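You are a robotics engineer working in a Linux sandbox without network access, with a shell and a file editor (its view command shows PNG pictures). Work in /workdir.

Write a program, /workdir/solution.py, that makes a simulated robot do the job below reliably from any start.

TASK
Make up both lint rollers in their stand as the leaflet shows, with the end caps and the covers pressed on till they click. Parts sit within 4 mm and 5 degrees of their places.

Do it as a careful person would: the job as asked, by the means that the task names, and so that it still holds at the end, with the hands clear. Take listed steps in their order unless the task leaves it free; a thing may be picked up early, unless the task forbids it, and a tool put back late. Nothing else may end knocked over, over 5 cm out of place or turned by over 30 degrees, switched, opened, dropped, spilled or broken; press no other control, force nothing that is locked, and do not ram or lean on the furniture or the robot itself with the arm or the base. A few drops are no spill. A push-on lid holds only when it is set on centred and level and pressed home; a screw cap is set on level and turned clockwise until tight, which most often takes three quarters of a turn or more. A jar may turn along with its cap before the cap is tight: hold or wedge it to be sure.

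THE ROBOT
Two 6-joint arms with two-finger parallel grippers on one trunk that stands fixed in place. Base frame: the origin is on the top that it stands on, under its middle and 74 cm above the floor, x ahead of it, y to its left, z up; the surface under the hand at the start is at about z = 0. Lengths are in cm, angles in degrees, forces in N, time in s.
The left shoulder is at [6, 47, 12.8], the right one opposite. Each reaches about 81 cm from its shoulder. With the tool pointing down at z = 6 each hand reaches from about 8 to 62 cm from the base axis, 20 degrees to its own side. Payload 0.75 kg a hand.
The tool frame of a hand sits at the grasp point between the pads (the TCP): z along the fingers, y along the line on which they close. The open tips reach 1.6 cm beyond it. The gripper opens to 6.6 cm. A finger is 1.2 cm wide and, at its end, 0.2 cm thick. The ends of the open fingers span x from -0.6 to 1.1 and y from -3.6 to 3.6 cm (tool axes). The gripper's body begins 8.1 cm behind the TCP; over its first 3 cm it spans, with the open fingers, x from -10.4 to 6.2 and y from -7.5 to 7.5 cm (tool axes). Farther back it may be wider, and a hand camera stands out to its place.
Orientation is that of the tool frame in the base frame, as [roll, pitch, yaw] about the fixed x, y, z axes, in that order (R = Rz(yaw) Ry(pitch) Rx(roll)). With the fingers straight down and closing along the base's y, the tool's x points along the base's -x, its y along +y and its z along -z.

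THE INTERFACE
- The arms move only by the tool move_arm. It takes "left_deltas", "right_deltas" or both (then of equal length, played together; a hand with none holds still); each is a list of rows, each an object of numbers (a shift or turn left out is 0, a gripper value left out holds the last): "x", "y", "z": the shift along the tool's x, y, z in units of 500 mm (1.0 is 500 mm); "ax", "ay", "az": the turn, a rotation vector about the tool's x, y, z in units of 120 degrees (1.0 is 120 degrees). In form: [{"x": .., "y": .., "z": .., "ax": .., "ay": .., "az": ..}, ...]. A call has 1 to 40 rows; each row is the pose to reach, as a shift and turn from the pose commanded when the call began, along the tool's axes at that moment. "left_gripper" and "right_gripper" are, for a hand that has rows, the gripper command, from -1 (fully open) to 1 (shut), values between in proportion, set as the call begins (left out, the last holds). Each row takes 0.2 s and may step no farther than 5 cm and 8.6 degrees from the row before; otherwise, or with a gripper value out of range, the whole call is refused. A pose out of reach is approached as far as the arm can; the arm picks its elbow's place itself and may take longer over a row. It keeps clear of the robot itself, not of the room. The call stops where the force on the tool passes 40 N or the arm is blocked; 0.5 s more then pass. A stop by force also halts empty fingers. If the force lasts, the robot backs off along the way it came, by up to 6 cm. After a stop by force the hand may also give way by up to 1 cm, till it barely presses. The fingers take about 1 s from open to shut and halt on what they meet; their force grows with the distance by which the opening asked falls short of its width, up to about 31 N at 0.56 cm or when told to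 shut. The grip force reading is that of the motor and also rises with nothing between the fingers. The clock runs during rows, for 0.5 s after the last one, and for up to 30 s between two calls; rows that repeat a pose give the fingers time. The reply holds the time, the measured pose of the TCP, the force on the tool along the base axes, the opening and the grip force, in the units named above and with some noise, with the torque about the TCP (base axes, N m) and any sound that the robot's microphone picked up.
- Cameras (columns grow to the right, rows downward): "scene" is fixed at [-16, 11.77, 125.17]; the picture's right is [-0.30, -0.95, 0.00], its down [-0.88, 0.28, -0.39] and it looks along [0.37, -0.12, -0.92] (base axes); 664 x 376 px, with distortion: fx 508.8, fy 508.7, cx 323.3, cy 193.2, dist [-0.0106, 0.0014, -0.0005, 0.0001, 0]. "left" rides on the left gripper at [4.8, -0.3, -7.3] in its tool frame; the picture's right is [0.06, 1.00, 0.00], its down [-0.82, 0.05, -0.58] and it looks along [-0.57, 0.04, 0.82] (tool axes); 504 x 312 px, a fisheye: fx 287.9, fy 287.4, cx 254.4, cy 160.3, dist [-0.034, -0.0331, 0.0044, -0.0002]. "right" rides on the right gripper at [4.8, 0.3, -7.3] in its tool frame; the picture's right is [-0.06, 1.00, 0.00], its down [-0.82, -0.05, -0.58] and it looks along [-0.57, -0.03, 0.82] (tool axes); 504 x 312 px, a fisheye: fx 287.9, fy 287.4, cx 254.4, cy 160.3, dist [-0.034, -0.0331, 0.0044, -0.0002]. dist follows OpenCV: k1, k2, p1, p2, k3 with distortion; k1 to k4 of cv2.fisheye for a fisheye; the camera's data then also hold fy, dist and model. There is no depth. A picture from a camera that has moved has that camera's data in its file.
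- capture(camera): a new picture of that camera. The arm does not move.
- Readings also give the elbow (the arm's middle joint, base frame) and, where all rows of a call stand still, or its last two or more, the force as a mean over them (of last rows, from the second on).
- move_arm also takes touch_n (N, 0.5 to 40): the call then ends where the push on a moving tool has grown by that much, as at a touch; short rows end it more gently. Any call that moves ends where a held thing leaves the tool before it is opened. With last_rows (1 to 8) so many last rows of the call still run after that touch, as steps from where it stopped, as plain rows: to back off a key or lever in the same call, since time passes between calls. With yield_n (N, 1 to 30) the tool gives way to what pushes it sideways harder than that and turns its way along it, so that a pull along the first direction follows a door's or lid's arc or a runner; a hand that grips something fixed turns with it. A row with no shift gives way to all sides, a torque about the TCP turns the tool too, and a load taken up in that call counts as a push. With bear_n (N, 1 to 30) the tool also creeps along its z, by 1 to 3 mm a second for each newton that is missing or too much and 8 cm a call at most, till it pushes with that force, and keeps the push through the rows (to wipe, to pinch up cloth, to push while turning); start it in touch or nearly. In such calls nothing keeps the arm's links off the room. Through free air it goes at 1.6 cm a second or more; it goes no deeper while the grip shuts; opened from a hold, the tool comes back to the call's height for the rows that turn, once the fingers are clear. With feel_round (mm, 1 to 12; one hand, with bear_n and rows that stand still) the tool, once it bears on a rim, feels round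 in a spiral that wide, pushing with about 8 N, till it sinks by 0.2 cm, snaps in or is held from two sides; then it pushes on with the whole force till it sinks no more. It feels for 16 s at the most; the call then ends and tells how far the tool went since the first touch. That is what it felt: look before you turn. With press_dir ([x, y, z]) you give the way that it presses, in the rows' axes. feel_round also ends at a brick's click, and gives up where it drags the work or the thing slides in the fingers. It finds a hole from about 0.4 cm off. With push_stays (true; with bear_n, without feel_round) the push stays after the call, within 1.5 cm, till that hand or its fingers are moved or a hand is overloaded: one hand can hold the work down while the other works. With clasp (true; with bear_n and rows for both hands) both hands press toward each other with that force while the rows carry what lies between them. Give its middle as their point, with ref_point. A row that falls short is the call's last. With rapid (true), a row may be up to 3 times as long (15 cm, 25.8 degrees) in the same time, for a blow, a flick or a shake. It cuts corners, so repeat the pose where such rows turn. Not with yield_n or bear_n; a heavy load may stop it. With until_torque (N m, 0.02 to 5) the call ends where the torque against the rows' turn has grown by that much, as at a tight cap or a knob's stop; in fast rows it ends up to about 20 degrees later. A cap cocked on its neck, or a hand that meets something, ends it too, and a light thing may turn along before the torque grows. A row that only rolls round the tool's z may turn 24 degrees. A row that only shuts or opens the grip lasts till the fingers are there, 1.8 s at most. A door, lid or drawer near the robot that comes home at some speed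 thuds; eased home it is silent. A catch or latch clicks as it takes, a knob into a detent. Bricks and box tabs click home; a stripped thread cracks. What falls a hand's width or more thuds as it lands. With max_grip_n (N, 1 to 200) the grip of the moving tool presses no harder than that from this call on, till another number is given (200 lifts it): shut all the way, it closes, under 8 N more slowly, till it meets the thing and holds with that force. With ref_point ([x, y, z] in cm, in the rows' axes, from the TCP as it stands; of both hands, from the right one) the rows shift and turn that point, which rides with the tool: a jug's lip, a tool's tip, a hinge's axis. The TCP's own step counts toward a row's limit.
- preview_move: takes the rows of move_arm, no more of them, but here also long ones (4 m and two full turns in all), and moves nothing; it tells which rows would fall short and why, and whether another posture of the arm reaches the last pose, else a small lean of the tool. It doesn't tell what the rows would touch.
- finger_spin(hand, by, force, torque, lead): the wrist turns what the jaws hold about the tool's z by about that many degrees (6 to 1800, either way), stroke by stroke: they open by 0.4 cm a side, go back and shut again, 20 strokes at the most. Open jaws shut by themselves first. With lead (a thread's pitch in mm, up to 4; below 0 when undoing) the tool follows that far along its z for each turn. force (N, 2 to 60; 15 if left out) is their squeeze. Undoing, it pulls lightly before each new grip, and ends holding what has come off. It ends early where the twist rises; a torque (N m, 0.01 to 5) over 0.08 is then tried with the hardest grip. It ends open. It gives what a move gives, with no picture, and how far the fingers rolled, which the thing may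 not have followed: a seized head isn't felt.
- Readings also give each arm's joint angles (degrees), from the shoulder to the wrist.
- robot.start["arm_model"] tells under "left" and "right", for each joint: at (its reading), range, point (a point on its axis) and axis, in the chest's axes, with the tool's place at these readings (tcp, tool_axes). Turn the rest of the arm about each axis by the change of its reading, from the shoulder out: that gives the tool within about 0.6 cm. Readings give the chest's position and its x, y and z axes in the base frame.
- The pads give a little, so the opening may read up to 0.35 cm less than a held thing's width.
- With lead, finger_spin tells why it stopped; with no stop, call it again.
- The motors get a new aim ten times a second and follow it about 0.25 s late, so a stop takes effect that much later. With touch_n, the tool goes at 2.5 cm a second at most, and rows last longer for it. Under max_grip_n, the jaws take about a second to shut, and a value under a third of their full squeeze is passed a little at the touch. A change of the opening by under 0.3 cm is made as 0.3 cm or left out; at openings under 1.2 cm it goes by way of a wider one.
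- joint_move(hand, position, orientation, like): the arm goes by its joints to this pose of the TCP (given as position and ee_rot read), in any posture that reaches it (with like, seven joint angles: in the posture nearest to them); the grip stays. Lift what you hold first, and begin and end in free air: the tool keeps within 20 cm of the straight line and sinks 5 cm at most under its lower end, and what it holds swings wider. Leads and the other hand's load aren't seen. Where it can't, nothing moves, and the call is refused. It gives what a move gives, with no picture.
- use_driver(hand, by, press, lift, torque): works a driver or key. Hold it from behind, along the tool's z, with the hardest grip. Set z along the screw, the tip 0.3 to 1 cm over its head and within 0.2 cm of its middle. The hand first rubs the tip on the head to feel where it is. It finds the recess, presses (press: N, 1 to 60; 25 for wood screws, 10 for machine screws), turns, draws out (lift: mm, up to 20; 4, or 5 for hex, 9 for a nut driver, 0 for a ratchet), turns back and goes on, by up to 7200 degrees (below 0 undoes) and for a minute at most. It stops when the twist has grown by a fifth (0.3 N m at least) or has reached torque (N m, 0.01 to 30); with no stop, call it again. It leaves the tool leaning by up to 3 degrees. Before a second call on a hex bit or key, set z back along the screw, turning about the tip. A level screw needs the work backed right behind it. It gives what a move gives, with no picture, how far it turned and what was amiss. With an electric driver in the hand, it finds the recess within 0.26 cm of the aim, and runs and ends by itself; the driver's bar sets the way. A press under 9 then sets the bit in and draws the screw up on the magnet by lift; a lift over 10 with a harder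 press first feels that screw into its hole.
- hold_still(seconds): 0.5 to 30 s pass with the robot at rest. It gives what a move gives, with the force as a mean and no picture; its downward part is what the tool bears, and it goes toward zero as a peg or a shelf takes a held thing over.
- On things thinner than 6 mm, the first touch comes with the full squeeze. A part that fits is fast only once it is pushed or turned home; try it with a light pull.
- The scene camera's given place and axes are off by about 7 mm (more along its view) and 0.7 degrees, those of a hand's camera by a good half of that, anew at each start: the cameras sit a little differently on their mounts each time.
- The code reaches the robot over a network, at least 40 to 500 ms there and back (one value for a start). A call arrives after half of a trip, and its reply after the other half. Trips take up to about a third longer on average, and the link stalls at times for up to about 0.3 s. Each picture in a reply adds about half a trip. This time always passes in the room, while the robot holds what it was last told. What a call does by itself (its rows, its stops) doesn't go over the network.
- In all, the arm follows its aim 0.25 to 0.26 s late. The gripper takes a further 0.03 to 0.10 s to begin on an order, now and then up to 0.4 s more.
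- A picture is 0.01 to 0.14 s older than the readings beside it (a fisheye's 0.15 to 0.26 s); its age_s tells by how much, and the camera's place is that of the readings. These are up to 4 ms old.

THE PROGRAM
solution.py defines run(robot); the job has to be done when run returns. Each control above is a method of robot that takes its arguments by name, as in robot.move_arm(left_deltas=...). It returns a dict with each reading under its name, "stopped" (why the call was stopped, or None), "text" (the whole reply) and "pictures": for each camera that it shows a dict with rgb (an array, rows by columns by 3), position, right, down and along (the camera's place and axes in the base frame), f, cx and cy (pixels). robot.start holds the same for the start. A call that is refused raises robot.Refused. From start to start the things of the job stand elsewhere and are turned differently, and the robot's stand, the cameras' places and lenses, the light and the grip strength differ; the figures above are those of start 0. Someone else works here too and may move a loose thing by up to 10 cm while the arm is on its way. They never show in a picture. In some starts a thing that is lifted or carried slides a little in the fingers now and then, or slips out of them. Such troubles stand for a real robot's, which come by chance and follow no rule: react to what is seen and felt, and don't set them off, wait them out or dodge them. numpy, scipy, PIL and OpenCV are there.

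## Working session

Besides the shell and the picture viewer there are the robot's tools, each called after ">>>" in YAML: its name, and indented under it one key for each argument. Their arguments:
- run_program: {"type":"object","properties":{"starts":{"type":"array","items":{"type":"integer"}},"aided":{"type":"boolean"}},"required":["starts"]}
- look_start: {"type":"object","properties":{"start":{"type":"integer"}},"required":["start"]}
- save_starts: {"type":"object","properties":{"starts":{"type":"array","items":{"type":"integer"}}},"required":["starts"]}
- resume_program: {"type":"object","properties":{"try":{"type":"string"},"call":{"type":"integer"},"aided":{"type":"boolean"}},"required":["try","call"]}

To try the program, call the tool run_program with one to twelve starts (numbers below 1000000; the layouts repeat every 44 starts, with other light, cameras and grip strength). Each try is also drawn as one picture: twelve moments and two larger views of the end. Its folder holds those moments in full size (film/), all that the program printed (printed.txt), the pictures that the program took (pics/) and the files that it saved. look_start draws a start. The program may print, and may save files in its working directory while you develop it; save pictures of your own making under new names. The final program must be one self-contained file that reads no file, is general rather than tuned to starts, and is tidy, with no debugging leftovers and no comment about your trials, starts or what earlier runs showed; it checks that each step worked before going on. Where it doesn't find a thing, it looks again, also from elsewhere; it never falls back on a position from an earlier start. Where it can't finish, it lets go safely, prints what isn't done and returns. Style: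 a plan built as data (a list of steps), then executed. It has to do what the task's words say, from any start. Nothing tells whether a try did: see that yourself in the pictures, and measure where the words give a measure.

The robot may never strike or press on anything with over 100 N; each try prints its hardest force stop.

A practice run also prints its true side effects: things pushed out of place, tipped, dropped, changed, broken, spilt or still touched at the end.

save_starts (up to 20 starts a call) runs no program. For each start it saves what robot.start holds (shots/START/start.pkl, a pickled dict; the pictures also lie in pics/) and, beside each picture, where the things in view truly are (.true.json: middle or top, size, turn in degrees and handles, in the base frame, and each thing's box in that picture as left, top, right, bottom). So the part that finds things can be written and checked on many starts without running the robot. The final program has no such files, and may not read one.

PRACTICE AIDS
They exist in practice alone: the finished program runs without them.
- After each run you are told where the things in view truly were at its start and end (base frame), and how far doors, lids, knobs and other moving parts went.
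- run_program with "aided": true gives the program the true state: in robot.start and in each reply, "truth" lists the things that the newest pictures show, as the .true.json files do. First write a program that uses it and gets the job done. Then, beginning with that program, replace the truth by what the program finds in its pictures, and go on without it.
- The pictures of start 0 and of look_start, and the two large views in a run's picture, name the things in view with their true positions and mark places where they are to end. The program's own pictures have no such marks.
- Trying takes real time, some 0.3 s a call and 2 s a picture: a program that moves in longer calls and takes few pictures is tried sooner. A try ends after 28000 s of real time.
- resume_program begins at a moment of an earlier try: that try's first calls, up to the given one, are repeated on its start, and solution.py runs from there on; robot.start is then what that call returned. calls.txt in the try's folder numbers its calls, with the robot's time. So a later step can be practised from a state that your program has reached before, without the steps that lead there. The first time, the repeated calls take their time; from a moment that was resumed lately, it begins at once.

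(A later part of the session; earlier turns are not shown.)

>>> run_program:
  starts: [200,201,202,203,204,205,206,207,208,209,210,211]

```text
start 200: the program ran to its end; ended at 1440 s after 920 calls; force stops 0; side effects: none; picture: runs/039_start200/film.png
truly, at the start (base frame, cm): large roller handle middle [32.3, 36.0, 4.2], turned -90.0 degrees; large sticky roll middle [19.7, -0.5, 5.8], turned 40.0 degrees; small roller handle middle [31.3, 25.9, 4.2], turned -90.0 degrees; small sticky roll middle [28.2, -20.4, 4.8], turned 148.0 degrees; large end cap middle [47.5, -1.4, 1.6], turned 59.0 degrees; large roller cover middle [44.7, 19.0, 3.4], turned 88.0 degrees; small end cap middle [43.9, -12.7, 1.6], turned -66.0 degrees; small roller cover middle [26.4, -11.4, 2.9], turned 149.0 degrees; lint roller stand middle [29.5, 9.0, 3.3], turned -90.0 degrees; lint roller board middle [32.5, 9.0, 2.2], turned -90.0 degrees; lint roller leaflet middle [62.0, 6.8, 13.3], turned -90.0 degrees
truly, at the end (base frame, cm): large roller handle middle [30.1, 13.8, 12.3], turned -86.0 degrees; large sticky roll middle [30.1, 13.8, 16.6], turned 70.0 degrees; small roller handle middle [30.1, 4.2, 11.3], turned -121.0 degrees; small sticky roll middle [30.1, 4.2, 15.6], turned 158.0 degrees; large end cap middle [30.1, 13.8, 22.5], turned 75.0 degrees; large roller cover middle [30.1, 13.8, 17.4], turned 135.0 degrees; small end cap middle [30.1, 4.2, 20.5], turned -91.0 degrees; small roller cover middle [30.1, 4.2, 16.4], turned 163.0 degrees
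Both lint rollers are made up.

start 201: the program ran to its end; ended at 1178 s after 953 calls; force stops 0; side effects: none; picture: runs/039_start201/film.png
truly, at the start (base frame, cm): large roller handle middle [32.3, 20.9, 4.2], turned -90.0 degrees; large sticky roll middle [18.3, -14.4, 5.8], turned -48.0 degrees; small roller handle middle [31.3, 10.9, 4.2], turned -90.0 degrees; small sticky roll middle [18.4, -29.6, 4.8], turned -177.0 degrees; large end cap middle [47.5, 3.1, 1.6], turned -169.0 degrees; large roller cover middle [40.4, 3.4, 3.4], turned 145.0 degrees; small end cap middle [45.3, -21.6, 1.6], turned -122.0 degrees; small roller cover middle [42.9, -38.9, 2.9], turned 153.0 degrees; lint roller stand middle [29.5, -6.0, 3.3], turned -90.0 degrees; lint roller board middle [32.5, -6.0, 2.2], turned -90.0 degrees; lint roller leaflet middle [62.0, -6.0, 13.3], turned -90.0 degrees
truly, at the end (base frame, cm): large roller handle middle [30.1, -1.2, 12.3], turned 135.0 degrees; large sticky roll middle [30.1, -1.2, 16.6], turned -38.0 degrees; small roller handle middle [30.1, -10.8, 11.3], turned -131.0 degrees; small sticky roll middle [30.2, -10.9, 15.6], turned -142.0 degrees; large end cap middle [30.1, -1.2, 22.5], turned 127.0 degrees; large roller cover middle [30.1, -1.2, 17.4], turned 36.0 degrees; small end cap middle [30.1, -10.8, 20.5], turned -61.0 degrees; small roller cover middle [30.1, -10.8, 16.4], turned -163.0 degrees
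Could not set the large cap in its place: there was no room to grip the large cap.
Could not set the large cap in its place: there was no room to grip the large cap.
Both lint rollers are made up.

start 202: the program ran to its end; ended at 1315 s after 868 calls; force stops 0; side effects: none; picture: runs/039_start202/film.png
truly, at the start (base frame, cm): large roller handle middle [32.3, 26.0, 4.2], turned -90.0 degrees; large sticky roll middle [18.2, -24.4, 5.8], turned -180.0 degrees; small roller handle middle [31.3, 15.9, 4.2], turned -90.0 degrees; small sticky roll middle [25.9, -32.6, 4.8], turned 66.0 degrees; large end cap middle [46.9, 18.9, 1.6], turned 162.0 degrees; large roller cover middle [39.2, -22.2, 3.4], turned -150.0 degrees; small end cap middle [40.4, 1.8, 1.6], turned 103.0 degrees; small roller cover middle [37.6, -35.3, 2.9], turned -145.0 degrees; lint roller stand middle [29.5, -1.0, 3.3], turned -90.0 degrees; lint roller board middle [32.5, -1.0, 2.2], turned -90.0 degrees; lint roller leaflet middle [62.0, -1.0, 13.3], turned -90.0 degrees
truly, at the end (base frame, cm): large roller handle middle [30.1, 3.8, 12.3], turned 138.0 degrees; large sticky roll middle [30.1, 3.8, 16.6], turned -179.0 degrees; small roller handle middle [30.1, -5.8, 11.3], turned 143.0 degrees; small sticky roll middle [30.0, -5.8, 15.6], turned 124.0 degrees; large end cap middle [30.1, 3.8, 22.5], turned 126.0 degrees; large roller cover middle [30.1, 3.8, 17.4], turned -58.0 degrees; small end cap middle [30.1, -5.8, 20.5], turned 78.0 degrees; small roller cover middle [30.1, -5.8, 16.4], turned -86.0 degrees
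Both lint rollers are made up.

start 203: the program ran to its end; ended at 1308 s after 979 calls; force stops 0; side effects: none; picture: runs/039_start203/film.png
truly, at the start (base frame, cm): large roller handle middle [32.3, 26.0, 4.2], turned -90.0 degrees; large sticky roll middle [32.3, -34.2, 5.8], turned 60.0 degrees; small roller handle middle [31.3, 15.9, 4.2], turned -90.0 degrees; small sticky roll middle [26.4, -24.7, 4.8], turned -108.0 degrees; large end cap middle [39.6, 9.5, 1.6], turned 117.0 degrees; large roller cover middle [40.8, -14.8, 3.4], turned -31.0 degrees; small end cap middle [37.5, 0.6, 1.6], turned -118.0 degrees; small roller cover middle [18.4, -14.7, 2.9], turned -171.0 degrees; lint roller stand middle [29.5, -1.0, 3.3], turned -90.0 degrees; lint roller board middle [32.5, -1.0, 2.2], turned -90.0 degrees; lint roller leaflet middle [62.0, -1.0, 13.3], turned -90.0 degrees
truly, at the end (base frame, cm): large roller handle middle [30.1, 3.8, 12.3], turned 138.0 degrees; large sticky roll middle [30.1, 3.7, 16.6], turned 0.0 degrees; small roller handle middle [30.1, -5.8, 11.3], turned 139.0 degrees; small sticky roll middle [30.1, -5.8, 15.6], turned -109.0 degrees; large end cap middle [30.1, 3.8, 22.5], turned -87.0 degrees; large roller cover middle [30.1, 3.8, 17.4], turned -49.0 degrees; small end cap middle [30.1, -5.8, 20.5], turned -5.0 degrees; small roller cover middle [30.1, -5.8, 16.4], turned -176.0 degrees
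Could not set the small cap in its place: the small cap cannot be put in as it is held.
Could not set the small cap in its place: the small cap cannot be put in as it is held.
Both lint rollers are made up.

start 204: the program ran to its end; ended at 1322 s after 916 calls; force stops 0; side effects: none; picture: runs/039_start204/film.png
truly, at the start (base frame, cm): large roller handle middle [32.3, 26.0, 4.2], turned -90.0 degrees; large sticky roll middle [29.0, -27.1, 5.8], turned -40.0 degrees; small roller handle middle [31.3, 15.9, 4.2], turned -90.0 degrees; small sticky roll middle [17.2, -30.8, 4.8], turned 27.0 degrees; large end cap middle [46.4, -13.6, 1.6], turned 12.0 degrees; large roller cover middle [42.7, 7.0, 3.4], turned 69.0 degrees; small end cap middle [44.2, -8.3, 1.6], turned 76.0 degrees; small roller cover middle [45.8, -23.8, 2.9], turned -148.0 degrees; lint roller stand middle [29.5, -1.0, 3.3], turned -90.0 degrees; lint roller board middle [32.5, -1.0, 2.2], turned -90.0 degrees; lint roller leaflet middle [62.1, -2.1, 13.3], turned -90.0 degrees
truly, at the end (base frame, cm): large roller handle middle [30.1, 3.8, 12.3], turned 137.0 degrees; large sticky roll middle [30.1, 3.8, 16.6], turned -164.0 degrees; small roller handle middle [30.1, -5.8, 11.3], turned -126.0 degrees; small sticky roll middle [30.1, -5.8, 15.6], turned -98.0 degrees; large end cap middle [30.1, 3.8, 22.5], turned 157.0 degrees; large roller cover middle [30.1, 3.8, 17.4], turned -110.0 degrees; small end cap middle [30.1, -5.8, 20.5], turned 107.0 degrees; small roller cover middle [30.1, -5.8, 16.4], turned -103.0 degrees
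Could not set the large roll in its place: the large roll has left the fingers.
Both lint rollers are made up.

start 205: the program ran to its end; ended at 1323 s after 908 calls; force stops 0; side effects: none; picture: runs/039_start205/film.png
truly, at the start (base frame, cm): large roller handle middle [32.3, 26.0, 4.2], turned -90.0 degrees; large sticky roll middle [29.8, -20.7, 5.8], turned -68.0 degrees; small roller handle middle [31.3, 15.9, 4.2], turned -90.0 degrees; small sticky roll middle [19.3, -27.5, 4.8], turned 75.0 degrees; large end cap middle [48.1, -2.4, 1.6], turned 121.0 degrees; large roller cover middle [40.2, -14.0, 3.4], turned 94.0 degrees; small end cap middle [40.9, -3.0, 1.6], turned 61.0 degrees; small roller cover middle [40.3, -27.1, 2.9], turned -155.0 degrees; lint roller stand middle [29.5, -1.0, 3.3], turned -90.0 degrees; lint roller board middle [32.5, -1.0, 2.2], turned -90.0 degrees; lint roller leaflet middle [62.0, -1.0, 13.3], turned -90.0 degrees
truly, at the end (base frame, cm): large roller handle middle [30.1, 3.8, 12.3], turned 141.0 degrees; large sticky roll middle [30.1, 3.8, 16.6], turned 171.0 degrees; small roller handle middle [30.1, -5.8, 11.3], turned 139.0 degrees; small sticky roll middle [30.1, -5.8, 15.6], turned 74.0 degrees; large end cap middle [30.1, 3.8, 22.5], turned 152.0 degrees; large roller cover middle [30.1, 3.8, 17.4], turned -72.0 degrees; small end cap middle [30.1, -5.8, 20.5], turned 36.0 degrees; small roller cover middle [30.1, -5.8, 16.4], turned 148.0 degrees
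Both lint rollers are made up.

start 206: the program ran to its end; ended at 1447 s after 911 calls; force stops 0; side effects: none; picture: runs/039_start206/film.png
truly, at the start (base frame, cm): large roller handle middle [32.3, 26.0, 4.2], turned -90.0 degrees; large sticky roll middle [16.9, -6.6, 5.8], turned 117.0 degrees; small roller handle middle [31.3, 15.9, 4.2], turned -90.0 degrees; small sticky roll middle [20.7, -31.5, 4.8], turned 176.0 degrees; large end cap middle [46.6, -7.6, 1.6], turned -100.0 degrees; large roller cover middle [41.0, -17.6, 3.4], turned -118.0 degrees; small end cap middle [46.5, 18.5, 1.6], turned -176.0 degrees; small roller cover middle [40.5, -34.1, 2.9], turned 176.0 degrees; lint roller stand middle [29.5, -1.0, 3.3], turned -90.0 degrees; lint roller board middle [32.5, -1.0, 2.2], turned -90.0 degrees; lint roller leaflet middle [62.0, -1.0, 13.3], turned -90.0 degrees
truly, at the end (base frame, cm): large roller handle middle [30.1, 3.8, 12.3], turned 139.0 degrees; large sticky roll middle [30.1, 3.8, 16.6], turned 113.0 degrees; small roller handle middle [30.1, -5.8, 11.3], turned 134.0 degrees; small sticky roll middle [30.2, -5.8, 15.6], turned 175.0 degrees; large end cap middle [30.1, 3.8, 22.5], turned -100.0 degrees; large roller cover middle [30.1, 3.8, 17.4], turned 108.0 degrees; small end cap middle [30.1, -5.8, 20.5], turned -83.0 degrees; small roller cover middle [30.1, -5.8, 16.4], turned -108.0 degrees
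Could not set the small roll in its place: the small roll is not where it was.
Could not set the small cap in its place: the small cap is not where it was.
Both lint rollers are made up.

start 207: the program ran to its end; ended at 1194 s after 891 calls; force stops 0; side effects: none; picture: runs/039_start207/film.png
truly, at the start (base frame, cm): large roller handle middle [32.3, 26.0, 4.2], turned -90.0 degrees; large sticky roll middle [18.5, 7.5, 5.8], turned 169.0 degrees; small roller handle middle [31.3, 15.9, 4.2], turned -90.0 degrees; small sticky roll middle [22.8, -31.1, 4.8], turned -107.0 degrees; large end cap middle [47.5, 1.6, 1.6], turned 178.0 degrees; large roller cover middle [41.3, 6.0, 3.4], turned -103.0 degrees; small end cap middle [39.4, -2.6, 1.6], turned 95.0 degrees; small roller cover middle [17.6, -15.7, 2.9], turned -135.0 degrees; lint roller stand middle [29.5, -1.0, 3.3], turned -90.0 degrees; lint roller board middle [32.5, -1.0, 2.2], turned -90.0 degrees; lint roller leaflet middle [62.0, -1.0, 13.3], turned -90.0 degrees
truly, at the end (base frame, cm): large roller handle middle [30.1, 3.8, 12.3], turned 131.0 degrees; large sticky roll middle [30.1, 3.8, 16.6], turned 180.0 degrees; small roller handle middle [30.1, -5.8, 11.3], turned 134.0 degrees; small sticky roll middle [30.1, -5.8, 15.6], turned 129.0 degrees; large end cap middle [30.1, 3.8, 22.5], turned 63.0 degrees; large roller cover middle [30.1, 3.8, 17.4], turned -47.0 degrees; small end cap middle [30.1, -5.8, 20.5], turned -40.0 degrees; small roller cover middle [30.1, -5.8, 16.4], turned -167.0 degrees
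Both lint rollers are made up.

start 208: the program ran to its end; ended at 1533 s after 911 calls; force stops 0; side effects: none; picture: runs/039_start208/film.png
truly, at the start (base frame, cm): large roller handle middle [32.3, 26.0, 4.2], turned -90.0 degrees; large sticky roll middle [27.9, -22.4, 5.8], turned -65.0 degrees; small roller handle middle [31.3, 15.9, 4.2], turned -90.0 degrees; small sticky roll middle [16.8, -25.9, 4.8], turned 116.0 degrees; large end cap middle [41.4, 0.2, 1.6], turned -176.0 degrees; large roller cover middle [41.1, -17.1, 3.4], turned -165.0 degrees; small end cap middle [44.7, -8.5, 1.6], turned 31.0 degrees; small roller cover middle [29.7, -15.4, 2.9], turned -175.0 degrees; lint roller stand middle [29.5, -1.0, 3.3], turned -90.0 degrees; lint roller board middle [32.5, -1.0, 2.2], turned -90.0 degrees; lint roller leaflet middle [62.0, -1.0, 13.3], turned -90.0 degrees
truly, at the end (base frame, cm): large roller handle middle [30.1, 3.8, 12.3], turned 139.0 degrees; large sticky roll middle [30.1, 3.8, 16.6], turned -121.0 degrees; small roller handle middle [30.1, -5.8, 11.3], turned 140.0 degrees; small sticky roll middle [30.1, -5.8, 15.6], turned 116.0 degrees; large end cap middle [30.1, 3.8, 22.5], turned -142.0 degrees; large roller cover middle [30.1, 3.8, 17.4], turned -138.0 degrees; small end cap middle [30.1, -5.8, 20.5], turned 141.0 degrees; small roller cover middle [30.1, -5.8, 16.4], turned -63.0 degrees
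Both lint rollers are made up.

start 209: the program ran to its end; ended at 1191 s after 834 calls; force stops 0; side effects: none; picture: runs/039_start209/film.png
truly, at the start (base frame, cm): large roller handle middle [32.3, 26.0, 4.2], turned -90.0 degrees; large sticky roll middle [17.8, -8.0, 5.8], turned 91.0 degrees; small roller handle middle [31.3, 15.9, 4.2], turned -90.0 degrees; small sticky roll middle [22.9, -30.8, 4.8], turned 92.0 degrees; large end cap middle [38.0, 9.2, 1.6], turned 163.0 degrees; large roller cover middle [34.1, -21.4, 3.4], turned 125.0 degrees; small end cap middle [46.3, -10.8, 1.6], turned -32.0 degrees; small roller cover middle [34.8, -33.8, 2.9], turned 147.0 degrees; lint roller stand middle [29.5, -1.0, 3.3], turned -90.0 degrees; lint roller board middle [32.5, -1.0, 2.2], turned -90.0 degrees; lint roller leaflet middle [62.0, -1.0, 13.3], turned -90.0 degrees
truly, at the end (base frame, cm): large roller handle middle [30.1, 3.8, 12.3], turned 135.0 degrees; large sticky roll middle [30.2, 3.9, 16.6], turned 141.0 degrees; small roller handle middle [30.1, -5.8, 11.3], turned 133.0 degrees; small sticky roll middle [30.2, -5.7, 15.6], turned 137.0 degrees; large end cap middle [30.1, 3.8, 22.5], turned -12.0 degrees; large roller cover middle [30.1, 3.8, 17.4], turned -71.0 degrees; small end cap middle [30.1, -5.8, 20.5], turned -11.0 degrees; small roller cover middle [30.1, -5.8, 16.4], turned -153.0 degrees
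Both lint rollers are made up.

start 210: the program ran to its end; ended at 1216 s after 873 calls; force stops 0; side effects: none; picture: runs/039_start210/film.png
truly, at the start (base frame, cm): large roller handle middle [32.3, 26.0, 4.2], turned -90.0 degrees; large sticky roll middle [17.8, -4.5, 5.8], turned 165.0 degrees; small roller handle middle [31.3, 15.9, 4.2], turned -90.0 degrees; small sticky roll middle [27.8, -36.7, 4.8], turned -14.0 degrees; large end cap middle [46.1, 16.3, 1.6], turned 152.0 degrees; large roller cover middle [39.1, -13.5, 3.4], turned -79.0 degrees; small end cap middle [45.8, -10.0, 1.6], turned 94.0 degrees; small roller cover middle [16.6, -24.5, 2.9], turned 167.0 degrees; lint roller stand middle [29.5, -1.0, 3.3], turned -90.0 degrees; lint roller board middle [32.5, -1.0, 2.2], turned -90.0 degrees; lint roller leaflet middle [61.9, -1.2, 13.3], turned -89.0 degrees
truly, at the end (base frame, cm): large roller handle middle [30.1, 3.8, 12.3], turned 138.0 degrees; large sticky roll middle [30.1, 3.8, 16.6], turned 165.0 degrees; small roller handle middle [30.1, -5.8, 11.3], turned 138.0 degrees; small sticky roll middle [30.1, -5.8, 15.6], turned -13.0 degrees; large end cap middle [30.1, 3.8, 22.5], turned 142.0 degrees; large roller cover middle [30.1, 3.8, 17.4], turned -116.0 degrees; small end cap middle [30.1, -5.8, 20.5], turned 13.0 degrees; small roller cover middle [30.1, -5.8, 16.4], turned -155.0 degrees
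Both lint rollers are made up.

start 211: the program ran to its end; ended at 1478 s after 920 calls; force stops 0; side effects: none; picture: runs/039_start211/film.png
truly, at the start (base frame, cm): large roller handle middle [32.3, 26.0, 4.2], turned -90.0 degrees; large sticky roll middle [29.1, -28.8, 5.8], turned 3.0 degrees; small roller handle middle [31.3, 15.9, 4.2], turned -90.0 degrees; small sticky roll middle [20.5, -30.2, 4.8], turned -80.0 degrees; large end cap middle [38.7, -11.1, 1.6], turned 85.0 degrees; large roller cover middle [40.7, -18.4, 3.4], turned -81.0 degrees; small end cap middle [49.3, -5.4, 1.3], turned 73.0 degrees; small roller cover middle [37.9, -34.9, 2.9], turned 154.0 degrees; lint roller stand middle [29.5, -1.0, 3.3], turned -90.0 degrees; lint roller board middle [32.5, -1.0, 2.2], turned -90.0 degrees; lint roller leaflet middle [62.0, -1.0, 13.3], turned -90.0 degrees
truly, at the end (base frame, cm): large roller handle middle [30.1, 3.8, 12.3], turned 135.0 degrees; large sticky roll middle [30.2, 3.9, 16.6], turned -117.0 degrees; small roller handle middle [30.1, -5.8, 11.3], turned 134.0 degrees; small sticky roll middle [30.0, -5.8, 15.6], turned -32.0 degrees; large end cap middle [30.1, 3.8, 22.5], turned -45.0 degrees; large roller cover middle [30.1, 3.8, 17.4], turned 114.0 degrees; small end cap middle [30.1, -5.8, 20.5], turned 63.0 degrees; small roller cover middle [30.1, -5.8, 16.4], turned -154.0 degrees
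Both lint rollers are made up.
```

```bash
cd /workdir && md5sum solution.py main.py && ls runs/039_start204 && head -5 runs/039_start204/calls.txt && for s in 200 201 202 203 204 205 206 207 208 209 210 211; do echo "$s: $(grep -ci 'snap\|click' runs/039_start$s/calls.txt) $(grep -ci 'thud' runs/039_start$s/calls.txt) $(ls runs/039_start$s/pics | wc -l)"; done; grep -i "stop\|left the\|heard" runs/039_start204/calls.txt | head
```

```text
4cc6b9e26761f543402cd9a00617a9e1  solution.py
4cc6b9e26761f543402cd9a00617a9e1  main.py
calls.txt
film
film.png
pics
printed.txt
solution.py
1 0.8 s move_arm
2 2.8 s joint_move
3 3.8 s move_arm
4 5.8 s joint_move
5 6.1 s capture
200: 0 0 274
201: 0 0 282
202: 0 0 256
203: 0 0 284
204: 0 0 272
205: 0 0 274
206: 0 0 272
207: 0 0 268
208: 0 0 280
209: 0 0 250
210: 0 0 256
211: 0 0 274
```

View /workdir/runs/039_start204/film.png

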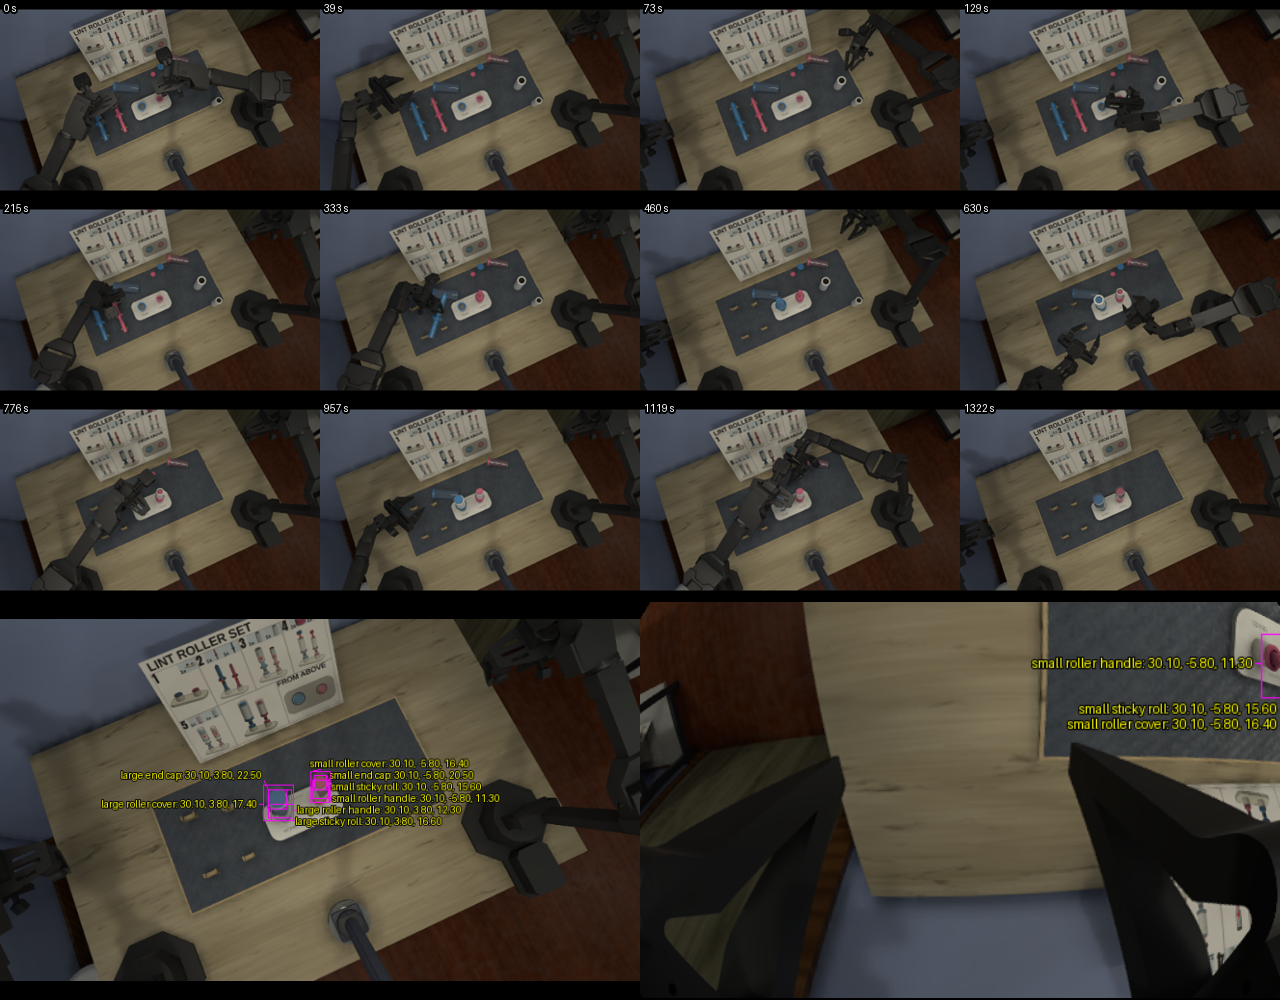

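View /workdir/runs/039_start201/film.png

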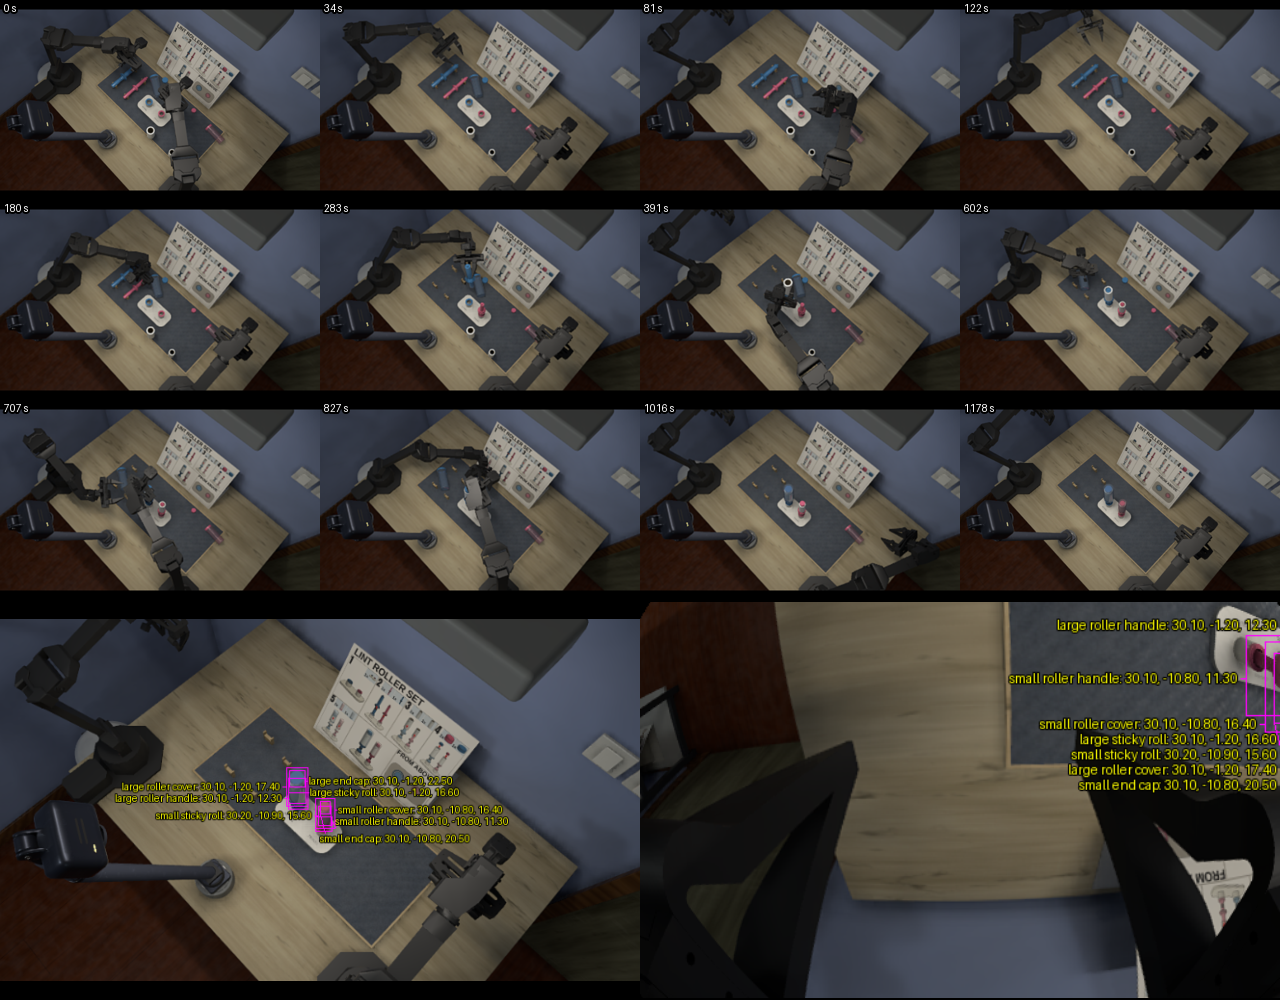

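```bash
cd /workdir && ls runs/039_start206/film && python3 - <<'EOF'
import cv2,numpy as np
ims=[]
for s in range(200,212):
    im=cv2.imread(f'runs/039_start{s}/film.png')[615:985,0:640]
    im=cv2.resize(im,(480,278)); cv2.putText(im,str(s),(5,20),0,.7,(255,255,255),2); ims.append(im)
cv2.imwrite('my/ends039.png',np.vstack([np.hstack(ims[i:i+3]) for i in range(0,12,3)]))
EOF
```

```text
00_0s.png
01_41s.png
02_87s.png
03_141s.png
04_229s.png
05_357s.png
06_493s.png
07_642s.png
08_793s.png
09_980s.png
10_1210s.png
11_1447s.png
```

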